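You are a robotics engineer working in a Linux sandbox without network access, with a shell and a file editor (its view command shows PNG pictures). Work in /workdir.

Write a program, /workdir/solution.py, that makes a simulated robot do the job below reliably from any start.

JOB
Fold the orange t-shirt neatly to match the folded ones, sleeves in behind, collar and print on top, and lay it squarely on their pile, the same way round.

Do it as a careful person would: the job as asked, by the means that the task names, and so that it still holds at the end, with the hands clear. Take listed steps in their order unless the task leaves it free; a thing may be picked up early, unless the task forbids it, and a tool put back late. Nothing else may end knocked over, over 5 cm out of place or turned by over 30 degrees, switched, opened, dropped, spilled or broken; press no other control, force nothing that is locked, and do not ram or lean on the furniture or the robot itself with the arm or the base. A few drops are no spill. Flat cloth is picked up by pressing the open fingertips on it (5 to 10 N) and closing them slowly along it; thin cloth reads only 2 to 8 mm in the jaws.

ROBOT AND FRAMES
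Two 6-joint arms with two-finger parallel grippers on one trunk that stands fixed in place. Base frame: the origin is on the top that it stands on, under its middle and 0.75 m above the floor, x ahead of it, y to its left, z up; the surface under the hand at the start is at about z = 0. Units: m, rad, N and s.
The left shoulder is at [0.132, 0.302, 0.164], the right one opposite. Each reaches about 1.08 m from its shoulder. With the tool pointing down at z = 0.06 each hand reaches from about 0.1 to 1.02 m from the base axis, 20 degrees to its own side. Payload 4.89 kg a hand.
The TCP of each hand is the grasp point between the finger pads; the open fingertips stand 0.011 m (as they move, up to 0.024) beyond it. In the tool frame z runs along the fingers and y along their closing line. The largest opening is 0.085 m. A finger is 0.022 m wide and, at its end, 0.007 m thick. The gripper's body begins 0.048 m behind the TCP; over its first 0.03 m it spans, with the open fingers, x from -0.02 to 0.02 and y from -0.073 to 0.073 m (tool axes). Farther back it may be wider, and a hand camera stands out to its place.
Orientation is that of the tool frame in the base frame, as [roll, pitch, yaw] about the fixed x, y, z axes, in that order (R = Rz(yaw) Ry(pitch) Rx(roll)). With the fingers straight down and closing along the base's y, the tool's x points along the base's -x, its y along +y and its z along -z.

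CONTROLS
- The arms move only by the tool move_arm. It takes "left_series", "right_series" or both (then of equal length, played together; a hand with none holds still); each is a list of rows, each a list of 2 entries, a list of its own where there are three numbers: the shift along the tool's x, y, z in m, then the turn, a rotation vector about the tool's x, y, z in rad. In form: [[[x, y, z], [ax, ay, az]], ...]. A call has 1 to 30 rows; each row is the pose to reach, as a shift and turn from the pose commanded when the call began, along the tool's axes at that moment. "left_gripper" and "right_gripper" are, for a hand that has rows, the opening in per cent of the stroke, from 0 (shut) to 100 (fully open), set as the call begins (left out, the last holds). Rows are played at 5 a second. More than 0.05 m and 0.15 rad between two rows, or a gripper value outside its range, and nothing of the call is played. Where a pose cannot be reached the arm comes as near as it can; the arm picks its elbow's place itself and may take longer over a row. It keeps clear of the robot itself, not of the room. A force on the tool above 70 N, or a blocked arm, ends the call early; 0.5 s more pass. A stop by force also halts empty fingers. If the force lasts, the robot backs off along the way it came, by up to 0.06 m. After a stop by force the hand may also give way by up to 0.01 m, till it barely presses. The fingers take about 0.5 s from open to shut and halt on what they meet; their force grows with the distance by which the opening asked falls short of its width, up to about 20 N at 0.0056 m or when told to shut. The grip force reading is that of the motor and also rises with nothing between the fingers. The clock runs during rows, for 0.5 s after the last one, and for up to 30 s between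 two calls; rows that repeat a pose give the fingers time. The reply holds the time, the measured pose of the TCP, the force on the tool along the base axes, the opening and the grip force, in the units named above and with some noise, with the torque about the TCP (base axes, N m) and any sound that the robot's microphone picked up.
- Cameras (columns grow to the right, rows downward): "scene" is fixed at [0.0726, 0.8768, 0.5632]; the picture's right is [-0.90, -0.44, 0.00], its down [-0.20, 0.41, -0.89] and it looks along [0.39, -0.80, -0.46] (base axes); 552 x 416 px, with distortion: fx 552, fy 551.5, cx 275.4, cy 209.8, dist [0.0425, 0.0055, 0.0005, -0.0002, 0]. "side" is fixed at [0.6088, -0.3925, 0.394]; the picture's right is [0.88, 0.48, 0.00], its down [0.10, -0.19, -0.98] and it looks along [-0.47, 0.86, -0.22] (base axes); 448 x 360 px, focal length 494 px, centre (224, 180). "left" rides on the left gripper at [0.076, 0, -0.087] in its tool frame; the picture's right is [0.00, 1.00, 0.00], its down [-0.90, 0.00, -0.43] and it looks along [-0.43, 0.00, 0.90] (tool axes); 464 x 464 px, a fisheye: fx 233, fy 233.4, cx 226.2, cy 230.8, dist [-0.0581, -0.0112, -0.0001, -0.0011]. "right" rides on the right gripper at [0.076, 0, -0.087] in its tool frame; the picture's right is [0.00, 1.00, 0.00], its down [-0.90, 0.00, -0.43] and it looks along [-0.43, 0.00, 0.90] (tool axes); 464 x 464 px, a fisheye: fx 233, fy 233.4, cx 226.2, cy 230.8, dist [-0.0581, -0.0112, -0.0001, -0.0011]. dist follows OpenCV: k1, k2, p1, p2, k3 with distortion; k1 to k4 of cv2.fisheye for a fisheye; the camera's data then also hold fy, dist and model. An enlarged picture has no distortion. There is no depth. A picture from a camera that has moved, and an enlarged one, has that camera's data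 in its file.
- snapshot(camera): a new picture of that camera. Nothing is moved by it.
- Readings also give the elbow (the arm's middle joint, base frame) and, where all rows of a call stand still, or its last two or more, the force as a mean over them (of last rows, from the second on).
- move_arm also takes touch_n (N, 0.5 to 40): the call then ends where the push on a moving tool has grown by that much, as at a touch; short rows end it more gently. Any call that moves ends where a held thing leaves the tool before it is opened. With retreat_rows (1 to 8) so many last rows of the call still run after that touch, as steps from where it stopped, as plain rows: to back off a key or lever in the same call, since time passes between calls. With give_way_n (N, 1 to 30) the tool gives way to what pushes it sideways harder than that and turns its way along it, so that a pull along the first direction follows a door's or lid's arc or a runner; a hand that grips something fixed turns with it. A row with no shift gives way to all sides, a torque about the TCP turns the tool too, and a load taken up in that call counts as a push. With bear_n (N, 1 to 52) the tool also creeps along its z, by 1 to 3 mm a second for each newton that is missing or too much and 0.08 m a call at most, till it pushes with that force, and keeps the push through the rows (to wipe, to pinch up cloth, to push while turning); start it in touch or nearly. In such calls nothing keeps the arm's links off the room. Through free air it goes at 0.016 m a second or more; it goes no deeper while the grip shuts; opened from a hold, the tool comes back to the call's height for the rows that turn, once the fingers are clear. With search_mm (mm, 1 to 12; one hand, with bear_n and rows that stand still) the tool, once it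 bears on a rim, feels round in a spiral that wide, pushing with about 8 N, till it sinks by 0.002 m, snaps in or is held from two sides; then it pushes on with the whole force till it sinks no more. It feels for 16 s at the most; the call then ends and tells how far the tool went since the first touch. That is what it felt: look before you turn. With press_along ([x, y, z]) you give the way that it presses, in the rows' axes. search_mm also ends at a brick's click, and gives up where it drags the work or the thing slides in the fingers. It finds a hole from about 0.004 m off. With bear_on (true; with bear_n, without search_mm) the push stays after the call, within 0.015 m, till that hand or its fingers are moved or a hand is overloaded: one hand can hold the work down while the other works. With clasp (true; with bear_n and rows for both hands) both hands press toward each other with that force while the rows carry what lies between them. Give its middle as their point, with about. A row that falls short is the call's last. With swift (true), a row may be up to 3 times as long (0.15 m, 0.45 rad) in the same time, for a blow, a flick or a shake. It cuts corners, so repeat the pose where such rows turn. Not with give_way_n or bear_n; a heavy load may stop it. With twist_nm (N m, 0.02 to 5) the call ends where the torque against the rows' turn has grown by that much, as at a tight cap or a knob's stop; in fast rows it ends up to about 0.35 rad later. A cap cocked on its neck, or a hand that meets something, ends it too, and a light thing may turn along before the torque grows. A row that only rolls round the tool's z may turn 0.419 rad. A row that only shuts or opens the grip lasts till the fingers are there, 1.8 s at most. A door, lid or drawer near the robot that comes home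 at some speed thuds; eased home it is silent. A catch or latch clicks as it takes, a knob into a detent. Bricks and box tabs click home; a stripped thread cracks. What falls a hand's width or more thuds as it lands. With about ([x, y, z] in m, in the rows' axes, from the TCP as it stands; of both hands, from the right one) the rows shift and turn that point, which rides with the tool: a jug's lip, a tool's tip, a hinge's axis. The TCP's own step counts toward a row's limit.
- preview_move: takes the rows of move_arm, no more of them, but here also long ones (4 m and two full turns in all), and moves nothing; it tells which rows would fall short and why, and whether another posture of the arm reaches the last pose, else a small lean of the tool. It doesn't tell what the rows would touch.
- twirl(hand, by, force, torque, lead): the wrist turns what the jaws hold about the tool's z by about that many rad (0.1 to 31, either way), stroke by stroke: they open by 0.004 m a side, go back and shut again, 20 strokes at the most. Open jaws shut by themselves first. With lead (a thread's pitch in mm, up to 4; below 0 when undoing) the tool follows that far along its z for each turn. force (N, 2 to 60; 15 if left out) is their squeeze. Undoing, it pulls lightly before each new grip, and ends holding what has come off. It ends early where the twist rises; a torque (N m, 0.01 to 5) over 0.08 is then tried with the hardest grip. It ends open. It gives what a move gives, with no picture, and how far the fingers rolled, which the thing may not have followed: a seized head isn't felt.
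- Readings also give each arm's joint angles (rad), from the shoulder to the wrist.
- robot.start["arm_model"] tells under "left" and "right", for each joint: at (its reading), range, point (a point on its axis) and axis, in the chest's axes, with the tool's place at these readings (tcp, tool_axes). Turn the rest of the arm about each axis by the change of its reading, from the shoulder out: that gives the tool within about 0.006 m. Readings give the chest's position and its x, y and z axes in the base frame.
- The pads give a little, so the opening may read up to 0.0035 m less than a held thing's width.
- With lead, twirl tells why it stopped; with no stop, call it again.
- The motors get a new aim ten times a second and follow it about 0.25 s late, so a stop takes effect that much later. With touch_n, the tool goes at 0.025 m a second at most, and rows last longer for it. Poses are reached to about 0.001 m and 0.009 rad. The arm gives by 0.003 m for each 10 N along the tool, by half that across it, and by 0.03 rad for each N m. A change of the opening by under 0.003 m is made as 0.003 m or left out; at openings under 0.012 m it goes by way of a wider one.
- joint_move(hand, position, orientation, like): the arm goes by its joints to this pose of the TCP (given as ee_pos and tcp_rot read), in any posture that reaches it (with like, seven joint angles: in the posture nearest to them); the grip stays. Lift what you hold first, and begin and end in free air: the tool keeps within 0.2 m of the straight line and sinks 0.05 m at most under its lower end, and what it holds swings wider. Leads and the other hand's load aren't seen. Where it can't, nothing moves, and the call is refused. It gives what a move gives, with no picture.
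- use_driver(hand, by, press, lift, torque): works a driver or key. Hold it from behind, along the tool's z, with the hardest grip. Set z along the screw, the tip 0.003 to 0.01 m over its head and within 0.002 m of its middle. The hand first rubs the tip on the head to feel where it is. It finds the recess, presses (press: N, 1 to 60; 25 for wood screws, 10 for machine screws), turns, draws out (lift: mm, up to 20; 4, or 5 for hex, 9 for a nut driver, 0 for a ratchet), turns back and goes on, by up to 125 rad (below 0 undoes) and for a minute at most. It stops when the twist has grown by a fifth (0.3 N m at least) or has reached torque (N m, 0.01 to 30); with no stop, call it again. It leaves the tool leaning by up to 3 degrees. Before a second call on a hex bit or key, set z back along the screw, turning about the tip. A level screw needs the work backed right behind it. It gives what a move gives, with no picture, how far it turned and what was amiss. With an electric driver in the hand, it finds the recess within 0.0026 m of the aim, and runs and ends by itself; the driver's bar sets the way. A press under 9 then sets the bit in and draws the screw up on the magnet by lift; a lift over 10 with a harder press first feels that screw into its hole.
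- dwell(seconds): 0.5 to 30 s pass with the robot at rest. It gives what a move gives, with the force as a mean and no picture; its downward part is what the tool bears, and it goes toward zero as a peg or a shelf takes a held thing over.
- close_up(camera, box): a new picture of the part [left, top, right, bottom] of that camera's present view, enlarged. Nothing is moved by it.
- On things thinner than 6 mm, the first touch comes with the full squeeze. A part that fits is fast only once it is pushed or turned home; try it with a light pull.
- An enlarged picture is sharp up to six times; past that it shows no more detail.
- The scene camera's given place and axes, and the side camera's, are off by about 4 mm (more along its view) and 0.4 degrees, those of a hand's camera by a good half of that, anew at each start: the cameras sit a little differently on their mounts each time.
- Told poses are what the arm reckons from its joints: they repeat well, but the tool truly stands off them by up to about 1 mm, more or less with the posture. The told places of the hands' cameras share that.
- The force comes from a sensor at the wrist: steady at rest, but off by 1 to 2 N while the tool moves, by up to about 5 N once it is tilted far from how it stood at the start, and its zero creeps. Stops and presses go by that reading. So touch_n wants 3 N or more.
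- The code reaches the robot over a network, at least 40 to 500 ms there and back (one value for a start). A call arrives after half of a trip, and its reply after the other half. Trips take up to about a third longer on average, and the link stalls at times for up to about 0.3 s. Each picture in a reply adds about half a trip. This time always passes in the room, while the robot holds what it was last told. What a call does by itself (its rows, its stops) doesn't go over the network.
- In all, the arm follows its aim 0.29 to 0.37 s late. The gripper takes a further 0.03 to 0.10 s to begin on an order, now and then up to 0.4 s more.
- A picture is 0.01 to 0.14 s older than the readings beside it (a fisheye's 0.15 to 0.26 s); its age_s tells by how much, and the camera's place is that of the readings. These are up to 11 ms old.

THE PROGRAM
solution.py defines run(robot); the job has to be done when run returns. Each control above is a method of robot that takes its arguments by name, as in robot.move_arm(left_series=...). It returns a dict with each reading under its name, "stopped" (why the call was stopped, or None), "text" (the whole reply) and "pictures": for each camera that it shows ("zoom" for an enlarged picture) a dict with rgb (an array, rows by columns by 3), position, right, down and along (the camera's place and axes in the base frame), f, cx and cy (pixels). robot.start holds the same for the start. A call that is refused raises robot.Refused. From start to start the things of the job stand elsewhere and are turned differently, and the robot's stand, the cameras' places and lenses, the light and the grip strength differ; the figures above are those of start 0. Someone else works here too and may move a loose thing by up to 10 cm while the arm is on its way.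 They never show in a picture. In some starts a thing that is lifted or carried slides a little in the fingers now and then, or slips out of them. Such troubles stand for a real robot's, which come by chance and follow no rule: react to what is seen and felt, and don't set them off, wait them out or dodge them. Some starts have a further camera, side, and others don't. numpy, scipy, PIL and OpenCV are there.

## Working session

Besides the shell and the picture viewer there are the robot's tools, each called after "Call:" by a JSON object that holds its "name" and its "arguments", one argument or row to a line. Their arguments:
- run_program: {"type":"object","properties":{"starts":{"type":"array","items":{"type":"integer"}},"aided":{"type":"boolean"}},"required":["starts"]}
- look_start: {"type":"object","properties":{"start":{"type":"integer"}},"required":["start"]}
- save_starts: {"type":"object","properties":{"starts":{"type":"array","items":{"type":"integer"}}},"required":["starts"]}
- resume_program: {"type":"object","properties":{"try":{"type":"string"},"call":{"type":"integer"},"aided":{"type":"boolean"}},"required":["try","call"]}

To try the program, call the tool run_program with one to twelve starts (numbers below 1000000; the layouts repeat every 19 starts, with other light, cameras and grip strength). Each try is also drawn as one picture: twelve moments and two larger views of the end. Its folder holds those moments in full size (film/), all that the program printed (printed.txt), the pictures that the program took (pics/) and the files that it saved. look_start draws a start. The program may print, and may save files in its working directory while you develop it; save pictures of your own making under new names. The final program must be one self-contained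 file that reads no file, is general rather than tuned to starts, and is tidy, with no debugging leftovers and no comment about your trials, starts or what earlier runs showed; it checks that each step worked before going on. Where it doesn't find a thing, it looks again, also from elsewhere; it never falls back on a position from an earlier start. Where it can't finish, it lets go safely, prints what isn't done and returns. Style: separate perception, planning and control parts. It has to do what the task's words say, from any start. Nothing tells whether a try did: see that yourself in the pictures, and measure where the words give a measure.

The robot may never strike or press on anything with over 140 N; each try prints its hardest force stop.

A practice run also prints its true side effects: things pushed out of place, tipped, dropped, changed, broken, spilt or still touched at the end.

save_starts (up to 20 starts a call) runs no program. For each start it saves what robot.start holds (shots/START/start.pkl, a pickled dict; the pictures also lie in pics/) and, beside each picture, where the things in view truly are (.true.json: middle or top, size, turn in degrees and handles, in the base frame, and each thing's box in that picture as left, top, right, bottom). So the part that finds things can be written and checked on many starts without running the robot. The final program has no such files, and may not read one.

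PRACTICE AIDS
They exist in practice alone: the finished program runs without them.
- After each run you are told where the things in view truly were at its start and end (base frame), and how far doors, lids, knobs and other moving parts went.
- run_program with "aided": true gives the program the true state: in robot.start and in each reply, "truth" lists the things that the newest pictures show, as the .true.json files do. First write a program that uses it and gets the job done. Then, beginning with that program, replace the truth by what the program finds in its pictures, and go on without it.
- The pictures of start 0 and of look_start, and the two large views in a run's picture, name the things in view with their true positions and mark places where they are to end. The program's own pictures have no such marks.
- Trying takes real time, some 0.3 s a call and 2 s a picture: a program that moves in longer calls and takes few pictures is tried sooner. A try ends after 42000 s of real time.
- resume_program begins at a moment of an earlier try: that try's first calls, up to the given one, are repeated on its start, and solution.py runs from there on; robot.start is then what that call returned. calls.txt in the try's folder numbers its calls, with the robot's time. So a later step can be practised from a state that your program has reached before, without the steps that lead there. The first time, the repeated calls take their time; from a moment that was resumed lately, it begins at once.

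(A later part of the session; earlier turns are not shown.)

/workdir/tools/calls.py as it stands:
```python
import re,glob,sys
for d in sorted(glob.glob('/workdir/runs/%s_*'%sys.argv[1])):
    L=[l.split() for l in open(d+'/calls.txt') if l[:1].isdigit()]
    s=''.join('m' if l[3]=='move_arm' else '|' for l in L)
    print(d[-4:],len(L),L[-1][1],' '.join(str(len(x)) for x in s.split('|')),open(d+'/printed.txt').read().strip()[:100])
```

Call:
{"name": "run_program", "arguments": {
  "starts": [1024,1025,1026,1027,1028,1029,1030,1031,1032,1033,1034,1035]
}}

```text
start 1024: the program ran to its end; ended at 290 s after 99 calls; force stops 0; side effects: none; picture: runs/056_start1024/film.png
truly, at the start (base frame, m): orange t-shirt middle [0.318, 0.128, 0.034], its own corners (two of the hem, then the upper outer ends) [[0.391, 0.096, 0.001], [0.323, 0.118, 0.001], [0.313, 0.237, 0.001], [0.338, 0.049, 0.001]], the middle of its top edge [0.25, 0.175, 0.01], 18% lying open
truly, at the end (base frame, m): orange t-shirt middle [-0.271, -0.05, 0.053], its own corners (two of the hem, then the upper outer ends) [[-0.177, -0.06, 0.05], [-0.19, -0.105, 0.056], [-0.295, -0.112, 0.053], [-0.256, -0.035, 0.047]], the middle of its top edge [-0.182, -0.092, 0.059], 27% lying open; folded orange t-shirt middle [-0.269, -0.053, 0.031], turned -117.0 degrees; folded orange t-shirt middle [-0.26, -0.054, 0.01], turned -118.0 degrees; red plug middle [-0.374, -0.32, 0.007], turned 45.0 degrees; red plug middle [-0.404, -0.35, 0.007], turned 45.0 degrees
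truly, parts that move: window handle turns from 0 (shut) to 90 (open) degrees: 0 at the start, 0 to 0 on the way, 0 at the end; window sash turns from 0 (shut) to 80 (open) degrees: 0 at the start, 0 to 0 on the way, 0 at the end

start 1025: the program ran to its end; ended at 277 s after 107 calls; force stops 0; side effects: none; picture: runs/056_start1025/film.png
truly, at the start (base frame, m): orange t-shirt middle [0.329, 0.118, 0.034], its own corners (two of the hem, then the upper outer ends) [[0.394, 0.073, 0.001], [0.331, 0.107, 0.001], [0.345, 0.226, 0.001], [0.333, 0.037, 0.001]], the middle of its top edge [0.271, 0.177, 0.01], 18% lying open; window handle middle [0.414, -0.405, 0.377], turned to 0.0 degrees (shut 0.0, open 90.0)
truly, at the end (base frame, m): orange t-shirt middle [-0.204, -0.05, 0.053], its own corners (two of the hem, then the upper outer ends) [[-0.116, -0.067, 0.051], [-0.128, -0.1, 0.052], [-0.216, -0.089, 0.054], [-0.194, -0.094, 0.05]], the middle of its top edge [-0.11, -0.101, 0.052], 27% lying open; folded orange t-shirt middle [-0.211, -0.06, 0.031], turned -121.0 degrees; folded orange t-shirt middle [-0.199, -0.06, 0.01], turned -123.0 degrees; window handle middle [0.414, -0.405, 0.377], turned to 0.0 degrees (shut 0.0, open 90.0)
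truly, parts that move: window handle turns from 0 (shut) to 90 (open) degrees: 0 at the start, 0 to 0 on the way, 0 at the end

start 1026: the program ran to its end; ended at 228 s after 98 calls; force stops 0; side effects: none; picture: runs/056_start1026/film.png
truly, at the start (base frame, m): orange t-shirt middle [0.285, 0.341, 0.034], its own corners (two of the hem, then the upper outer ends) [[0.365, 0.335, 0.001], [0.293, 0.332, 0.001], [0.243, 0.441, 0.001], [0.331, 0.273, 0.001]], the middle of its top edge [0.205, 0.361, 0.01], 18% lying open
truly, at the end (base frame, m): orange t-shirt middle [0.117, -0.22, 0.056], its own corners (two of the hem, then the upper outer ends) [[0.207, -0.217, 0.058], [0.194, -0.275, 0.055], [0.115, -0.289, 0.05], [0.099, -0.189, 0.062]], the middle of its top edge [0.218, -0.246, 0.067], 27% lying open; folded orange t-shirt middle [0.11, -0.222, 0.031], turned -108.0 degrees; folded orange t-shirt middle [0.121, -0.223, 0.01], turned -112.0 degrees; red plug middle [0.212, -0.441, 0.007], turned 90.0 degrees; red plug middle [0.212, -0.483, 0.007], turned 90.0 degrees; green plug middle [0.212, -0.524, 0.007], turned 90.0 degrees
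truly, parts that move: window handle turns from 0 (shut) to 90 (open) degrees: 0 at the start, 0 to 0 on the way, 0 at the end; window sash turns from 0 (shut) to 80 (open) degrees: 0 at the start, 0 to 0 on the way, 0 at the end; synthesizer tune knob turns from 0 (shut) to 270 (open) degrees: 135 at the start, 135 to 135 on the way, 135 at the end; synthesizer speed knob turns from 0 (shut) to 270 (open) degrees: 135 at the start, 135 to 135 on the way, 135 at the end

start 1027: the program ran to its end; ended at 266 s after 97 calls; force stops 0; side effects: none; picture: runs/056_start1027/film.png
truly, at the start (base frame, m): orange t-shirt middle [0.376, 0.096, 0.034], its own corners (two of the hem, then the upper outer ends) [[0.44, 0.049, 0.001], [0.378, 0.085, 0.001], [0.396, 0.204, 0.001], [0.378, 0.015, 0.001]], the middle of its top edge [0.32, 0.157, 0.01], 18% lying open
truly, at the end (base frame, m): orange t-shirt middle [-0.266, -0.058, 0.054], its own corners (two of the hem, then the upper outer ends) [[-0.169, -0.06, 0.058], [-0.184, -0.117, 0.06], [-0.305, -0.127, 0.055], [-0.266, -0.077, 0.052]], the middle of its top edge [-0.173, -0.109, 0.06], 27% lying open; folded orange t-shirt middle [-0.26, -0.06, 0.031], turned -117.0 degrees; folded orange t-shirt middle [-0.251, -0.061, 0.01], turned -118.0 degrees; red plug middle [-0.304, -0.32, 0.007], turned 45.0 degrees; red plug middle [-0.333, -0.35, 0.007], turned 45.0 degrees; green plug middle [-0.362, -0.379, 0.007], turned 45.0 degrees; red patch lead middle [-0.227, -0.427, 0.003]
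truly, parts that move: window handle turns from 0 (shut) to 90 (open) degrees: 0 at the start, 0 to 0 on the way, 0 at the end

start 1028: the program ran to its end; ended at 241 s after 98 calls; force stops 0; side effects: none; picture: runs/056_start1028/film.png
truly, at the start (base frame, m): orange t-shirt middle [0.333, 0.105, 0.034], its own corners (two of the hem, then the upper outer ends) [[0.399, 0.06, 0.001], [0.335, 0.094, 0.001], [0.349, 0.213, 0.001], [0.338, 0.024, 0.001]], the middle of its top edge [0.275, 0.164, 0.009], 18% lying open; window handle middle [0.414, -0.405, 0.377], turned to 0.0 degrees (shut 0.0, open 90.0)
truly, at the end (base frame, m): orange t-shirt middle [-0.235, -0.04, 0.054], its own corners (two of the hem, then the upper outer ends) [[-0.135, -0.056, 0.05], [-0.154, -0.102, 0.059], [-0.26, -0.086, 0.05], [-0.227, -0.074, 0.051]], the middle of its top edge [-0.152, -0.093, 0.058], 27% lying open; folded orange t-shirt middle [-0.232, -0.031, 0.031], turned -117.0 degrees; folded orange t-shirt middle [-0.223, -0.032, 0.01], turned -118.0 degrees; red plug middle [-0.304, -0.32, 0.007], turned 45.0 degrees; red plug middle [-0.333, -0.35, 0.007], turned 45.0 degrees
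truly, parts that move: window handle turns from 0 (shut) to 90 (open) degrees: 0 at the start, 0 to 0 on the way, 0 at the end

start 1029: the program ran to its end; ended at 289 s after 111 calls; force stops 0; side effects: none; picture: runs/056_start1029/film.png
truly, at the start (base frame, m): orange t-shirt middle [0.36, 0.197, 0.034], its own corners (two of the hem, then the upper outer ends) [[0.409, 0.135, 0.001], [0.359, 0.186, 0.001], [0.407, 0.296, 0.001], [0.34, 0.118, 0.001]], the middle of its top edge [0.322, 0.27, 0.01], 18% lying open; window handle middle [0.414, -0.334, 0.377], turned to 0.0 degrees (shut 0.0, open 90.0)
truly, at the end (base frame, m): orange t-shirt middle [-0.227, -0.027, 0.054], its own corners (two of the hem, then the upper outer ends) [[-0.142, -0.062, 0.052], [-0.21, -0.106, 0.051], [-0.256, -0.048, 0.051], [-0.222, -0.029, 0.055]], the middle of its top edge [-0.157, -0.105, 0.047], 26% lying open; folded orange t-shirt middle [-0.223, -0.031, 0.031], turned -139.0 degrees; folded orange t-shirt middle [-0.22, -0.037, 0.01], turned -140.0 degrees; red plug middle [-0.304, -0.249, 0.007], turned 45.0 degrees; red plug middle [-0.333, -0.279, 0.007], turned 45.0 degrees; red patch lead middle [-0.227, -0.356, 0.003]; green plug middle [-0.362, -0.308, 0.007], turned 45.0 degrees
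truly, parts that move: window handle turns from 0 (shut) to 90 (open) degrees: 0 at the start, 0 to 0 on the way, 0 at the end; window sash turns from 0 (shut) to 80 (open) degrees: 0 at the start, 0 to 0 on the way, 0 at the end; synthesizer tune knob turns from 0 (shut) to 270 (open) degrees: 135 at the start, 135 to 135 on the way, 135 at the end; synthesizer speed knob turns from 0 (shut) to 270 (open) degrees: 135 at the start, 135 to 135 on the way, 135 at the end; synthesizer decay knob turns from 0 (shut) to 270 (open) degrees: 135 at the start, 135 to 135 on the way, 135 at the end

start 1030: the program ran to its end; ended at 274 s after 106 calls; force stops 0; side effects: none; picture: runs/056_start1030/film.png
truly, at the start (base frame, m): orange t-shirt middle [0.344, 0.172, 0.034], its own corners (two of the hem, then the upper outer ends) [[0.401, 0.116, 0.001], [0.345, 0.16, 0.001], [0.379, 0.275, 0.001], [0.335, 0.091, 0.001]], the middle of its top edge [0.298, 0.24, 0.01], 18% lying open; window handle middle [0.414, -0.334, 0.377], turned to 0.0 degrees (shut 0.0, open 90.0)
truly, at the end (base frame, m): orange t-shirt middle [-0.241, -0.001, 0.055], its own corners (two of the hem, then the upper outer ends) [[-0.153, -0.038, 0.061], [-0.181, -0.079, 0.054], [-0.297, -0.048, 0.049], [-0.245, 0.016, 0.047]], the middle of its top edge [-0.172, -0.075, 0.06], 25% lying open; folded orange t-shirt middle [-0.24, -0.012, 0.031], turned -141.0 degrees; folded orange t-shirt middle [-0.238, -0.021, 0.01], turned -143.0 degrees; window handle middle [0.414, -0.334, 0.377], turned to 0.0 degrees (shut 0.0, open 90.0)
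truly, parts that move: window handle turns from 0 (shut) to 90 (open) degrees: 0 at the start, 0 to 0 on the way, 0 at the end; window sash turns from 0 (shut) to 80 (open) degrees: 0 at the start, 0 to 0 on the way, 0 at the end; synthesizer tune knob turns from 0 (shut) to 270 (open) degrees: 135 at the start, 135 to 135 on the way, 135 at the end; synthesizer speed knob turns from 0 (shut) to 270 (open) degrees: 135 at the start, 135 to 135 on the way, 135 at the end; synthesizer decay knob turns from 0 (shut) to 270 (open) degrees: 135 at the start, 135 to 135 on the way, 135 at the end

start 1031: the program ran to its end; ended at 245 s after 99 calls; force stops 0; side effects: none; picture: runs/056_start1031/film.png
truly, at the start (base frame, m): orange t-shirt middle [0.396, 0.334, 0.034], its own corners (two of the hem, then the upper outer ends) [[0.467, 0.37, 0.001], [0.406, 0.331, 0.001], [0.308, 0.4, 0.001], [0.469, 0.3, 0.001]], the middle of its top edge [0.316, 0.312, 0.01], 18% lying open
truly, at the end (base frame, m): orange t-shirt middle [0.105, -0.195, 0.053], its own corners (two of the hem, then the upper outer ends) [[0.191, -0.206, 0.058], [0.186, -0.251, 0.051], [0.086, -0.246, 0.05], [0.104, -0.2, 0.046]], the middle of its top edge [0.201, -0.239, 0.054], 27% lying open; folded orange t-shirt middle [0.108, -0.197, 0.031], turned -115.0 degrees; folded orange t-shirt middle [0.113, -0.194, 0.01], turned -116.0 degrees; red plug middle [0.212, -0.441, 0.007], turned 90.0 degrees; red plug middle [0.212, -0.483, 0.007], turned 90.0 degrees; synthesizer level knob middle [0.308, -0.814, 0.064], turned to 135.0 degrees (shut 0.0, open 270.0); red patch lead middle [0.341, -0.462, 0.003]; synthesizer decay knob middle [0.308, -0.758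, 0.064], turned to 135.0 degrees (shut 0.0, open 270.0); green plug middle [0.212, -0.524, 0.007], turned 90.0 degrees; synthesizer speed knob middle [0.308, -0.702, 0.064], turned to 135.0 degrees (shut 0.0, open 270.0); patch synthesizer middle [0.252, -0.73, 0.029], turned -90.0 degrees; green plug middle [0.212, -0.566, 0.007], turned 90.0 degrees
truly, parts that move: window handle turns from 0 (shut) to 90 (open) degrees: 0 at the start, 0 to 0 on the way, 0 at the end; window sash turns from 0 (shut) to 80 (open) degrees: 0 at the start, 0 to 0 on the way, 0 at the end; synthesizer tune knob turns from 0 (shut) to 270 (open) degrees: 135 at the start, 135 to 135 on the way, 135 at the end; synthesizer level knob turns from 0 (shut) to 270 (open) degrees: 135 at the start, 135 to 135 on the way, 135 at the end; synthesizer decay knob turns from 0 (shut) to 270 (open) degrees: 135 at the start, 135 to 135 on the way, 135 at the end; synthesizer speed knob turns from 0 (shut) to 270 (open) degrees: 135 at the start, 135 to 135 on the way, 135 at the end

start 1032: the program ran to its end; ended at 250 s after 103 calls; force stops 0; side effects: none; picture: runs/056_start1032/film.png
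truly, at the start (base frame, m): orange t-shirt middle [0.302, 0.142, 0.034], its own corners (two of the hem, then the upper outer ends) [[0.349, 0.077, 0.001], [0.301, 0.131, 0.001], [0.353, 0.238, 0.001], [0.28, 0.064, 0.001]], the middle of its top edge [0.267, 0.217, 0.01], 18% lying open; window handle middle [0.414, -0.405, 0.377], turned to 0.0 degrees (shut 0.0, open 90.0)
truly, at the end (base frame, m): orange t-shirt middle [-0.244, -0.013, 0.054], its own corners (two of the hem, then the upper outer ends) [[-0.127, -0.01, 0.052], [-0.181, -0.087, 0.051], [-0.241, -0.06, 0.054], [-0.259, -0.071, 0.055]], the middle of its top edge [-0.171, -0.08, 0.059], 25% lying open; folded orange t-shirt middle [-0.24, -0.024, 0.031], turned -133.0 degrees; folded orange t-shirt middle [-0.232, -0.028, 0.01], turned -135.0 degrees
truly, parts that move: window handle turns from 0 (shut) to 90 (open) degrees: 0 at the start, 0 to 0 on the way, 0 at the end; window sash turns from 0 (shut) to 80 (open) degrees: 0 at the start, 0 to 0 on the way, 0 at the end; synthesizer tune knob turns from 0 (shut) to 270 (open) degrees: 135 at the start, 135 to 135 on the way, 135 at the end

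start 1033: the program ran to its end; ended at 281 s after 102 calls; force stops 0; side effects: none; picture: runs/056_start1033/film.png
truly, at the start (base frame, m): orange t-shirt middle [0.245, 0.155, 0.034], its own corners (two of the hem, then the upper outer ends) [[0.301, 0.099, 0.001], [0.245, 0.144, 0.001], [0.28, 0.259, 0.001], [0.235, 0.075, 0.001]], the middle of its top edge [0.198, 0.224, 0.01], 18% lying open; window handle middle [0.343, -0.405, 0.377], turned to 0.0 degrees (shut 0.0, open 90.0)
truly, at the end (base frame, m): orange t-shirt middle [-0.282, -0.05, 0.053], its own corners (two of the hem, then the upper outer ends) [[-0.199, -0.042, 0.053], [-0.204, -0.08, 0.057], [-0.281, -0.111, 0.051], [-0.227, -0.05, 0.061]], the middle of its top edge [-0.182, -0.066, 0.043], 28% lying open; folded orange t-shirt middle [-0.289, -0.05, 0.031], turned -101.0 degrees; folded orange t-shirt middle [-0.282, -0.053, 0.01], turned -104.0 degrees; red plug middle [-0.374, -0.32, 0.007], turned 45.0 degrees; red plug middle [-0.404, -0.35, 0.007], turned 45.0 degrees
truly, parts that move: window handle turns from 0 (shut) to 90 (open) degrees: 0 at the start, 0 to 0 on the way, 0 at the end; window sash turns from 0 (shut) to 80 (open) degrees: 0 at the start, 0 to 0 on the way, 0 at the end

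start 1034: the program ran to its end; ended at 291 s after 110 calls; force stops 0; side effects: none; picture: runs/056_start1034/film.png
truly, at the start (base frame, m): orange t-shirt middle [0.34, 0.191, 0.034], its own corners (two of the hem, then the upper outer ends) [[0.389, 0.128, 0.001], [0.34, 0.18, 0.001], [0.389, 0.289, 0.001], [0.32, 0.112, 0.001]], the middle of its top edge [0.304, 0.265, 0.009], 18% lying open; window handle middle [0.414, -0.405, 0.377], turned to 0.0 degrees (shut 0.0, open 90.0)
truly, at the end (base frame, m): orange t-shirt middle [-0.208, -0.087, 0.056], its own corners (two of the hem, then the upper outer ends) [[-0.11, -0.106, 0.057], [-0.151, -0.158, 0.059], [-0.262, -0.177, 0.045], [-0.214, -0.105, 0.054]], the middle of its top edge [-0.118, -0.141, 0.06], 25% lying open; folded orange t-shirt middle [-0.206, -0.097, 0.031], turned -133.0 degrees; folded orange t-shirt middle [-0.198, -0.102, 0.01], turned -135.0 degrees; red plug middle [-0.304, -0.32, 0.007], turned 45.0 degrees; red plug middle [-0.333, -0.35, 0.007], turned 45.0 degrees; green plug middle [-0.362, -0.379, 0.007], turned 45.0 degrees; window handle middle [0.414, -0.405, 0.377], turned to 0.0 degrees (shut 0.0, open 90.0); green plug middle [-0.392, -0.408, 0.007], turned 45.0 degrees; red patch lead middle [-0.227, -0.427, 0.003]
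truly, parts that move: window handle turns from 0 (shut) to 90 (open) degrees: 0 at the start, 0 to 0 on the way, 0 at the end; window sash turns from 0 (shut) to 80 (open) degrees: 0 at the start, 0 to 0 on the way, 0 at the end; synthesizer tune knob turns from 0 (shut) to 270 (open) degrees: 135 at the start, 135 to 135 on the way, 135 at the end; synthesizer speed knob turns from 0 (shut) to 270 (open) degrees: 135 at the start, 135 to 135 on the way, 135 at the end

start 1035: the program ran to its end; ended at 343 s after 132 calls; force stops 0; side effects: none; picture: runs/056_start1035/film.png
truly, at the start (base frame, m): orange t-shirt middle [0.306, 0.127, 0.034], its own corners (two of the hem, then the upper outer ends) [[0.349, 0.06, 0.001], [0.304, 0.116, 0.001], [0.363, 0.22, 0.001], [0.279, 0.051, 0.001]], the middle of its top edge [0.276, 0.204, 0.009], 18% lying open; window handle middle [0.414, -0.405, 0.377], turned to 0.0 degrees (shut 0.0, open 90.0)
truly, at the end (base frame, m): orange t-shirt middle [-0.224, -0.068, 0.054], its own corners (two of the hem, then the upper outer ends) [[-0.125, -0.097, 0.048], [-0.159, -0.121, 0.058], [-0.234, -0.112, 0.061], [-0.215, -0.043, 0.05]], the middle of its top edge [-0.132, -0.122, 0.046], 26% lying open; folded orange t-shirt middle [-0.215, -0.064, 0.031], turned -117.0 degrees; folded orange t-shirt middle [-0.206, -0.065, 0.01], turned -118.0 degrees; red plug middle [-0.304, -0.32, 0.007], turned 45.0 degrees; red plug middle [-0.333, -0.35, 0.007], turned 45.0 degrees; red patch lead middle [-0.227, -0.427, 0.003]; green plug middle [-0.362, -0.379, 0.007], turned 45.0 degrees
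truly, parts that move: window handle turns from 0 (shut) to 90 (open) degrees: 0 at the start, 0 to 0 on the way, 0 at the end; window sash turns from 0 (shut) to 80 (open) degrees: 0 at the start, 0 to 0 on the way, 0 at the end
```

```bash
cd /workdir && cmp solution.py dev/solution_v3.py && echo same && mkdir -p dev/ends && cat > dev/ends/056.txt <<'EOF'
1024 -0.269 -0.053 -117 -0.271 -0.05 -0.182 -0.092
1025 -0.211 -0.06 -121 -0.204 -0.05 -0.11 -0.101
1026 0.11 -0.222 -108 0.117 -0.22 0.218 -0.246
1027 -0.26 -0.06 -117 -0.266 -0.058 -0.173 -0.109
1028 -0.232 -0.031 -117 -0.235 -0.04 -0.152 -0.093
1029 -0.223 -0.031 -139 -0.227 -0.027 -0.157 -0.105
1030 -0.24 -0.012 -141 -0.241 -0.001 -0.172 -0.075
1031 0.108 -0.197 -115 0.105 -0.195 0.201 -0.239
1032 -0.24 -0.024 -133 -0.244 -0.013 -0.171 -0.08
1033 -0.289 -0.05 -101 -0.282 -0.05 -0.182 -0.066
1034 -0.206 -0.097 -133 -0.208 -0.087 -0.118 -0.141
1035 -0.215 -0.064 -117 -0.224 -0.068 -0.132 -0.122
EOF
export OMP_NUM_THREADS=1 OPENBLAS_NUM_THREADS=1; cat tools/judge.py; python tools/judge.py 056 400; ls; ls -d */056* 2>/dev/null
```

```text
same
# judge.py batch px : last picture of each run in the frame of the true top shirt of the pile (dev/ends/BATCH.txt: start, pile x y turn, shirt x y, neck x y)
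exec(open('/workdir/dev/base.py').read())
b,w=sys.argv[1],int(sys.argv[2]); ims=[]; BOX=np.array([0.229,0.189]); HALF=0.16
for l in open('/workdir/dev/ends/%s.txt'%b):
    s,*v=l.split(); v=np.array(v,float); F=Frame(v[:2],np.radians(v[2]+90)); d='/workdir/runs/%s_start%s'%(b,s)
    png=sorted(glob.glob(d+'/pics/*.png'))[-1]; table=room_of(int(s)%19).table
    c=min(find_cloths(view_of(png,0.05),table),key=lambda c:length(c.centre-F.origin)); O=F.to_local(c.outline)
    lo,hi=O.min(0),O.max(0); body=O[np.abs(O[:,0])<0.085]; L,R=(np.polyfit(*body[sg*body[:,1]>0.05].T,1) for sg in (1,-1))
    stick=max((sg*(body[sg*body[:,1]>0.05,1]-np.polyval(k,body[sg*body[:,1]>0.05,0]))).max() for sg,k in ((1,L),(-1,R)))
    edges=np.array([hi[0]-BOX[0]/2,hi[1]-BOX[1]/2,-lo[0]-BOX[0]/2,-lo[1]-BOX[1]/2]); neck=F.to_local(v[5:7])
    print(s,'L%-2d'%(int(s)%19),'beyond edges collar/left/fold/right',edges,'size diff',hi-lo-BOX,'turn %.0f'%np.degrees((L[0]+R[0])/2),'bulge %.3f'%stick,'centre',F.to_local(v[3:5]),'neck y %.3f (off own middle %.3f)'%(neck[1],neck[1]-np.polyval((L+R)/2,0.08)))
    im=_top.top(png,F.origin,HALF,0.05,w,F.angle); h=BOX/2*w/HALF/2
    cv2.rectangle(im,(int(w/2-h[1]),int(w/2-h[0])),(int(w/2+h[1]),int(w/2+h[0])),(255,255,0),1); cv2.putText(im,s,(3,14),0,0.5,(0,255,255),1); ims.append(im)
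cv2.imwrite('/workdir/viz/a.png',montage(ims,4,w))
1024 L17 beyond edges collar/left/fold/right [ 0.001  0.009 -0.001  0.003] size diff [-0.     0.011] turn 2 bulge 0.002 centre [-0.003  0.002] neck y 0.005 (off own middle 0.002)
1025 L18 beyond edges collar/left/fold/right [ 0.009  0.016 -0.006 -0.01 ] size diff [0.003 0.006] turn 2 bulge 0.005 centre [0.001 0.012] neck y 0.017 (off own middle 0.005)
1026 L0  beyond edges collar/left/fold/right [ 0.01   0.008 -0.013 -0.005] size diff [-0.002  0.003] turn 2 bulge 0.005 centre [0.006 0.004] neck y 0.011 (off own middle 0.003)
1027 L1  beyond edges collar/left/fold/right [-0.     0.001 -0.001  0.004] size diff [-0.002  0.005] turn 2 bulge 0.004 centre [-0.006 -0.001] neck y -0.004 (off own middle -0.006)
1028 L2  beyond edges collar/left/fold/right [ 0.003 -0.006 -0.007  0.012] size diff [-0.004  0.006] turn -2 bulge 0.002 centre [ 0.001 -0.009] neck y -0.019 (off own middle -0.009)
1029 L3  beyond edges collar/left/fold/right [-0.    -0.004 -0.007  0.001] size diff [-0.007 -0.003] turn 1 bulge 0.004 centre [-0.006 -0.   ] neck y 0.001 (off own middle 0.003)
1030 L4  beyond edges collar/left/fold/right [-0.002  0.008 -0.006 -0.007] size diff [-0.008  0.001] turn 3 bulge 0.002 centre [-0.009  0.006] neck y 0.013 (off own middle 0.005)
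1031 L5  beyond edges collar/left/fold/right [-0.003  0.006 -0.004 -0.003] size diff [-0.006  0.003] turn 1 bulge 0.003 centre [-0.004  0.001] neck y 0.001 (off own middle -0.004)
1032 L6  beyond edges collar/left/fold/right [-0.006  0.005 -0.002 -0.007] size diff [-0.008 -0.003] turn 0 bulge 0.004 centre [-0.01   0.005] neck y 0.006 (off own middle 0.001)
1033 L7  beyond edges collar/left/fold/right [ 0.004  0.008 -0.008  0.   ] size diff [-0.004  0.008] turn -1 bulge 0.003 centre [0.007 0.001] neck y 0.005 (off own middle 0.004)
1034 L8  beyond edges collar/left/fold/right [-0.001  0.013  0.003  0.003] size diff [0.002 0.015] turn 3 bulge 0.010 centre [-0.008  0.006] neck y 0.028 (off own middle 0.017)
1035 L9  beyond edges collar/left/fold/right [-0.001 -0.007 -0.004  0.006] size diff [-0.006 -0.   ] turn -1 bulge 0.002 centre [-0.006 -0.008] neck y -0.014 (off own middle -0.008)
build.sh
dev
pics
runs
shots
solution.py
src
src_022
src_023
src_024
src_027
src_036
src_044
src_045
start0
tools
viz
runs/056_start1024
runs/056_start1025
runs/056_start1026
runs/056_start1027
runs/056_start1028
runs/056_start1029
runs/056_start1030
runs/056_start1031
runs/056_start1032
runs/056_start1033
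runs/056_start1034
runs/056_start1035
```

View /workdir/viz/a.png

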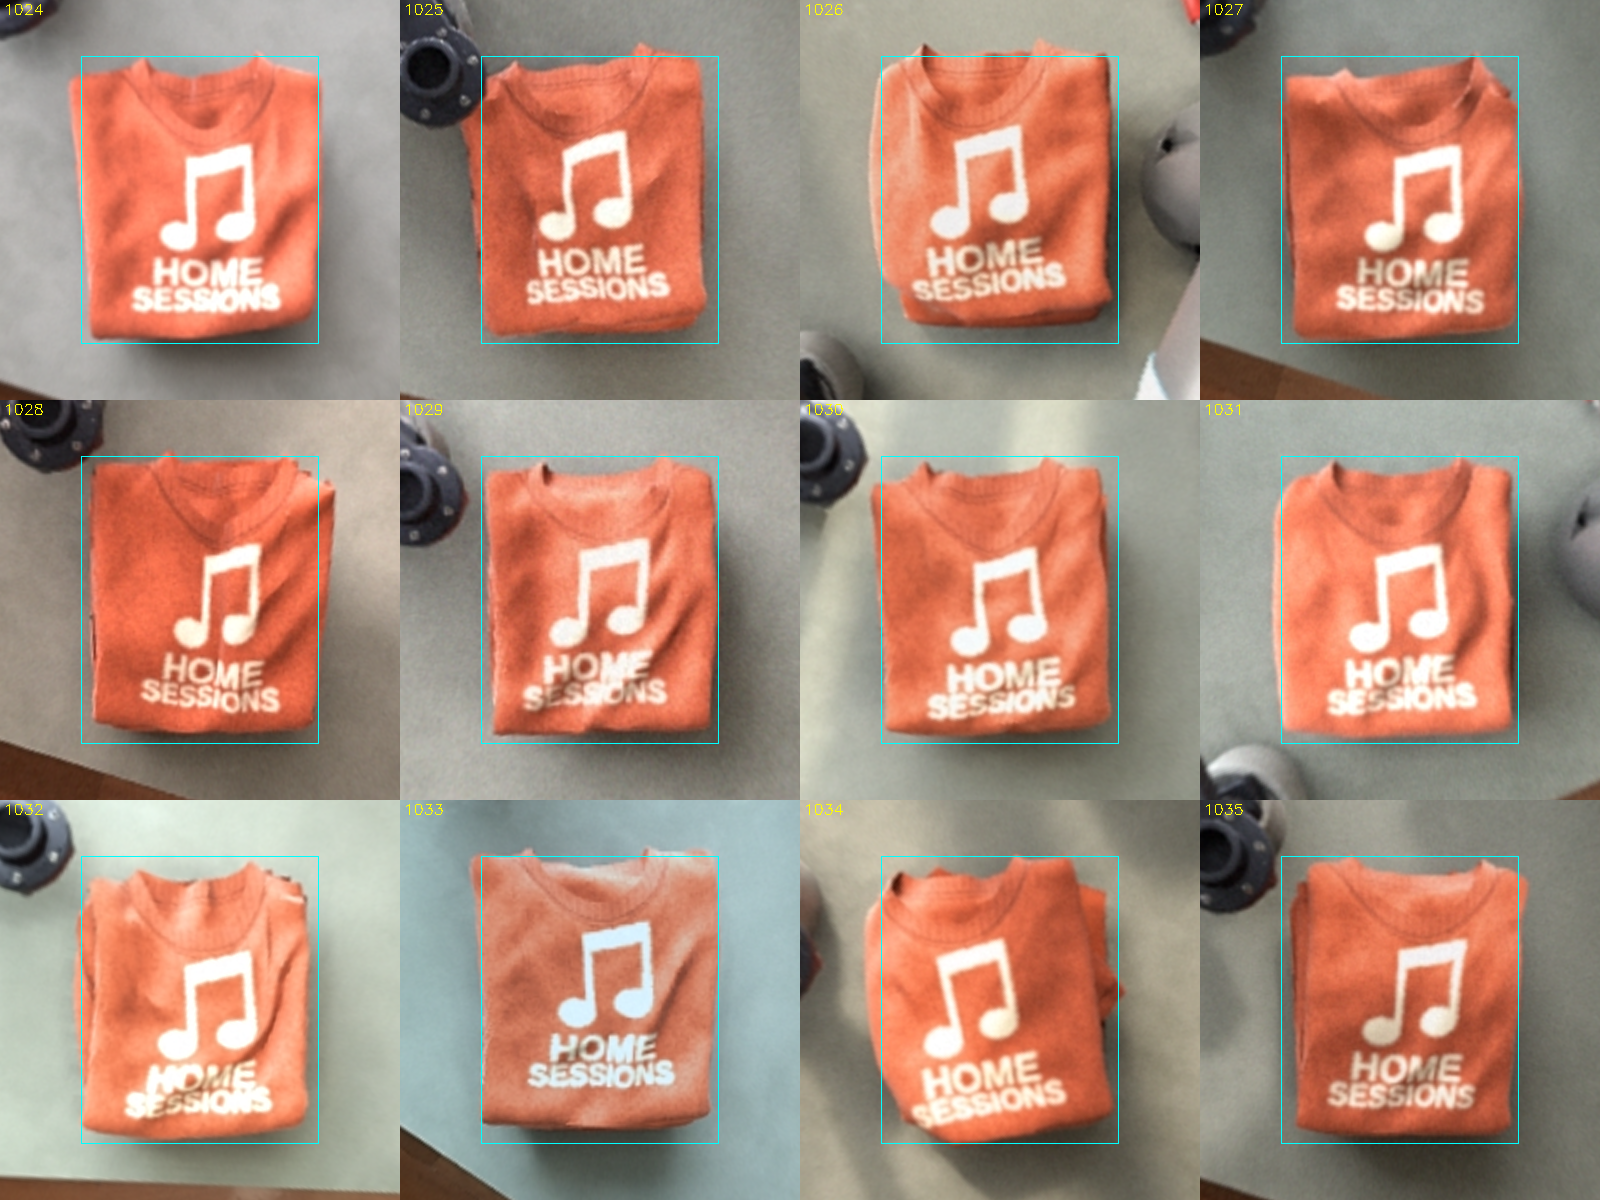

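```bash
cd /workdir && export OMP_NUM_THREADS=1 OPENBLAS_NUM_THREADS=1; python tools/calls.py 056; for d in runs/056_*; do echo "$d: $(cat $d/printed.txt | tr '\n' '|')"; done; ls runs/056_start1034
```

```text
1024 99 289.5 1 0 1 1 1 2 7 1 9 1 8 1 7 1 6 1 6 1 1 4 1 4 11 0 
1025 107 276.6 1 0 1 1 1 1 7 1 9 1 8 1 6 1 7 1 7 1 1 4 1 4 2 2 11 1 0 
1026 98 227.6 1 0 1 1 1 1 7 1 8 1 8 1 6 1 7 1 7 1 1 4 1 4 11 0 
1027 97 265.6 1 0 1 1 1 1 7 1 8 1 8 1 6 1 7 1 6 1 1 4 1 4 11 0 
1028 98 240.6 1 0 1 1 1 1 7 1 8 1 8 1 6 1 7 1 7 1 1 4 1 4 11 0 
1029 111 289.0 1 0 1 1 1 1 7 2 8 1 7 1 7 1 6 1 7 1 1 7 1 1 1 3 1 4 11 0 
1030 106 274.1 1 0 1 1 1 1 7 1 9 1 8 1 7 1 6 1 6 1 1 7 1 3 1 5 9 0 
1031 99 245.2 1 0 1 1 1 1 6 1 9 1 8 1 6 1 7 1 7 1 1 4 1 4 12 0 
1032 103 250.3 1 0 1 1 1 1 7 1 8 1 8 1 7 1 6 1 6 1 1 6 1 3 1 4 9 0 
1033 102 281.2 1 0 1 1 1 1 7 1 8 1 1 1 8 1 1 6 1 6 1 6 2 1 3 1 4 11 0 
1034 110 291.2 1 0 1 1 1 1 7 1 9 1 8 1 6 1 6 1 7 1 1 6 1 1 1 3 1 4 11 0 
1035 132 342.5 1 0 1 1 1 1 7 1 9 1 8 1 8 1 9 1 8 1 7 1 6 1 6 1 1 4 1 4 11 0 
runs/056_start1024: 
runs/056_start1025: 
runs/056_start1026: 
runs/056_start1027: 
runs/056_start1028: 
runs/056_start1029: 
runs/056_start1030: 
runs/056_start1031: 
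runs/056_start1032: 
runs/056_start1033: 
runs/056_start1034: 
runs/056_start1035: 
calls.txt
film
film.png
pics
printed.txt
solution.py
```

```bash
cd /workdir && export OMP_NUM_THREADS=1 OPENBLAS_NUM_THREADS=1; cat tools/cleanseq.py; python tools/cleanseq.py 400 4 056_start1034; ls -t viz | head -3
```

```text
# cleanseq.py px cols run[:first:last] ... : top-down crops of the high pictures of a run without log -> viz/a.png
exec(open('/workdir/dev/base.py').read())
w,cols=int(sys.argv[1]),int(sys.argv[2]); ims=[]
for a in sys.argv[3:]:
    d,*sel=a.split(':'); s=int(d.split('start')[1]); room=room_of(s%19); lane=load(RUN[s%19])[1]; row=[]
    for png in sorted(glob.glob('/workdir/runs/%s/pics/*.png'%d)):
        n=os.path.basename(png)
        if n.startswith('000') or int(n[:3])<11: continue
        j=json.load(open(png[:-4]+'.json'))
        if j['position'][2]<0.3: continue
        cs=find_cloths(view_of(png,0.004),room.table,room.pile) or find_cloths(view_of(png,0.05),room.table)
        if not cs: continue
        c=max(cs,key=lambda c:c.area); on=room.off_pile(c.centre)<0.02
        im=_top.top(png,c.centre,max(0.16,c.span/2+0.02),0.05 if on else 0.005,w,room.pile.frame.angle if on else lane.angle)
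        cv2.putText(im,'%d %s'%(s,n[:5]),(3,14),0,0.5,(0,255,255),1); row.append(im)
    ims+=row[int(sel[0]):(int(sel[1]) if len(sel)>1 else None)] if sel else row
cv2.imwrite('/workdir/viz/a.png',montage(ims,cols,w))
a.png
judge047.png
judge046.png
```

View /workdir/runs/056_start1034/film.png

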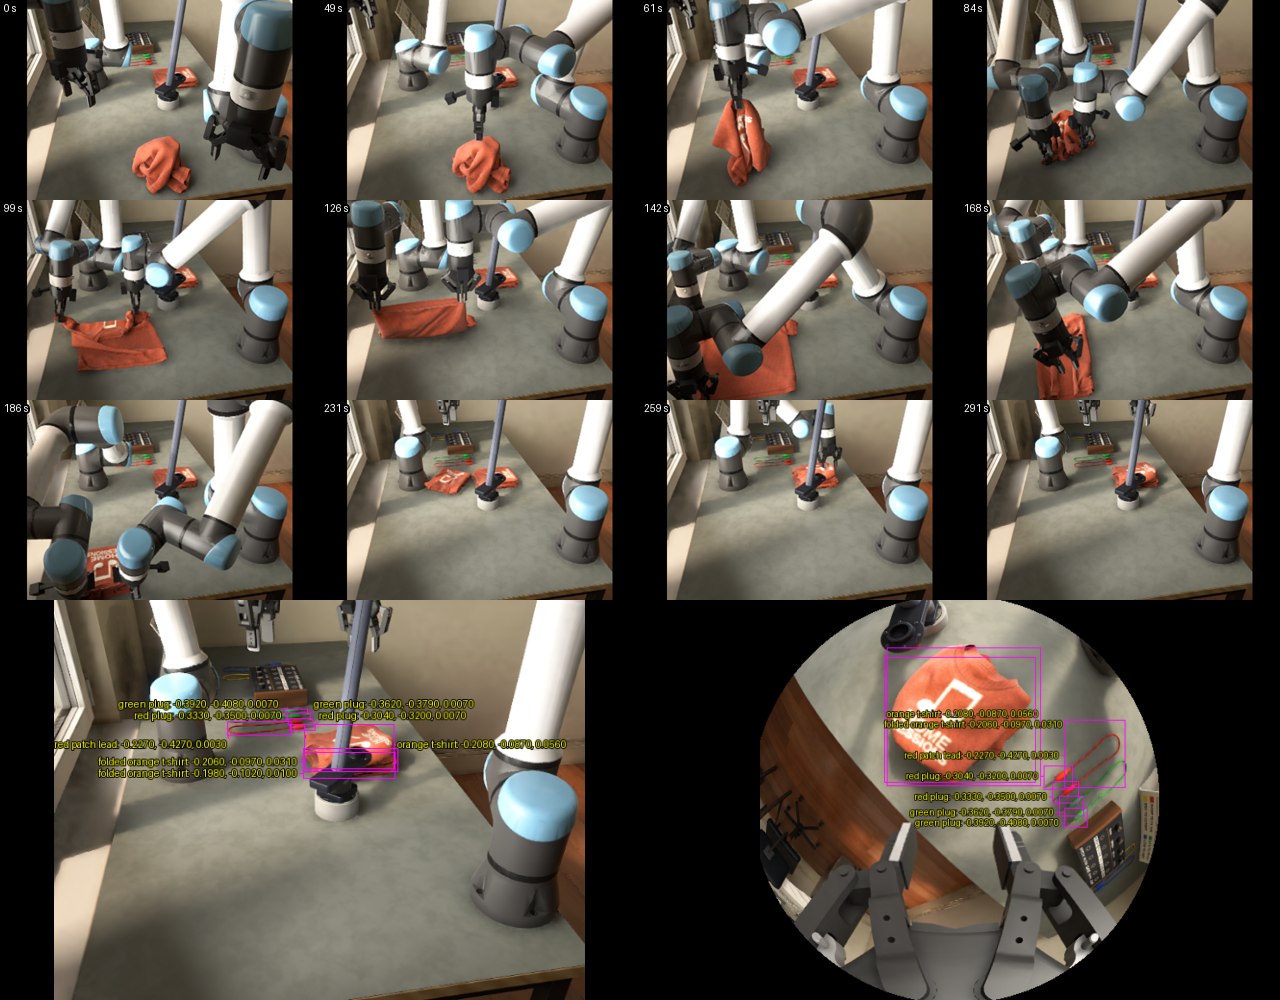

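View /workdir/viz/a.png

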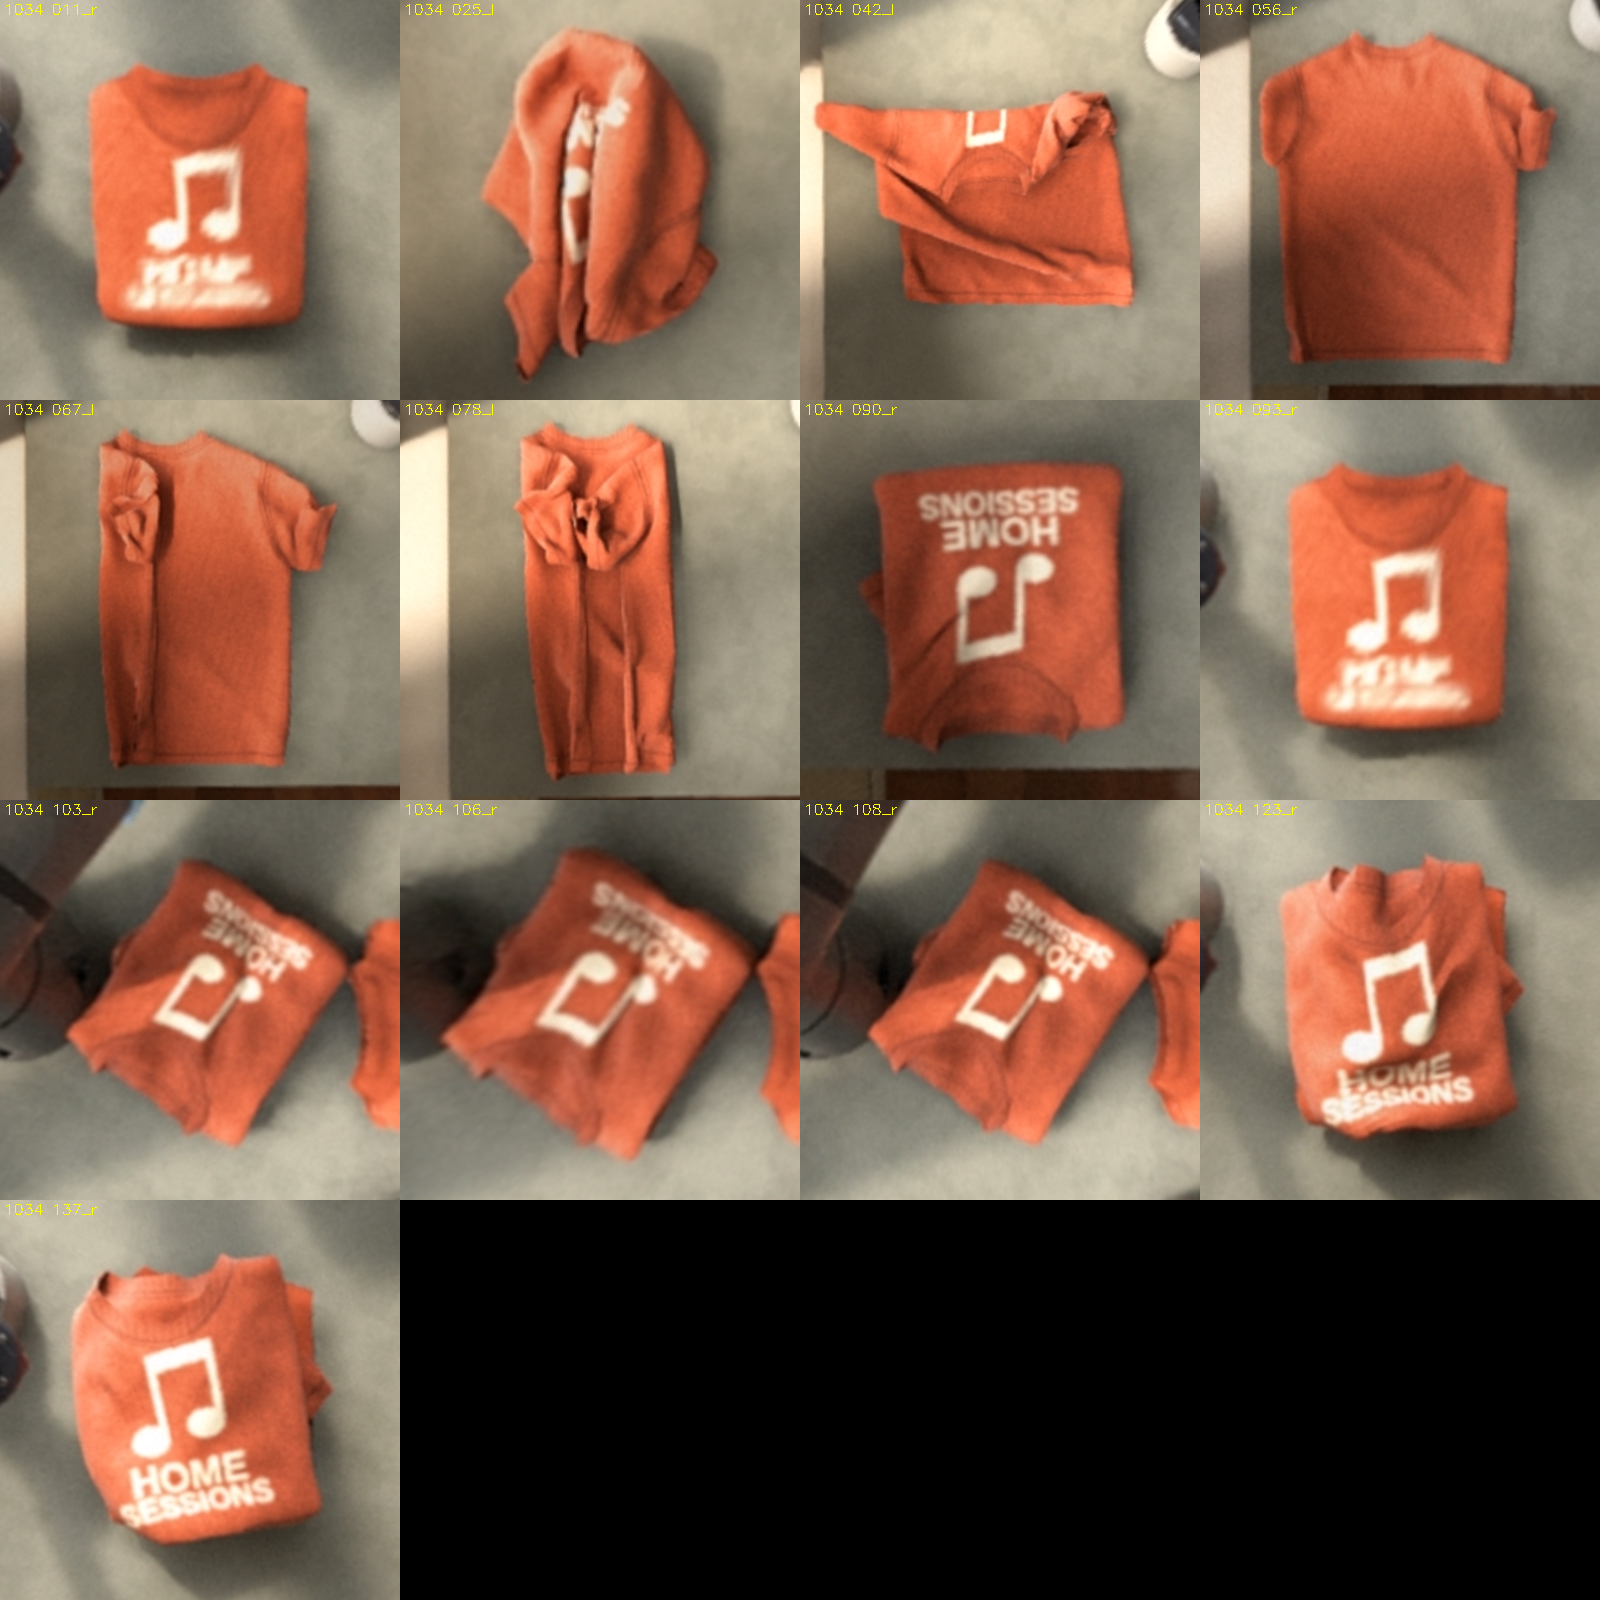

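```bash
cd /workdir && export OMP_NUM_THREADS=1 OPENBLAS_NUM_THREADS=1; python tools/cleanseq.py 320 5 056_start1035:1; cp viz/a.png viz/s1035.png; python tools/cleanseq.py 400 4 056_start1032:-4 056_start1028:-4 056_start1026:-4; cp viz/a.png viz/s3.png
```

```text
(no output)
```

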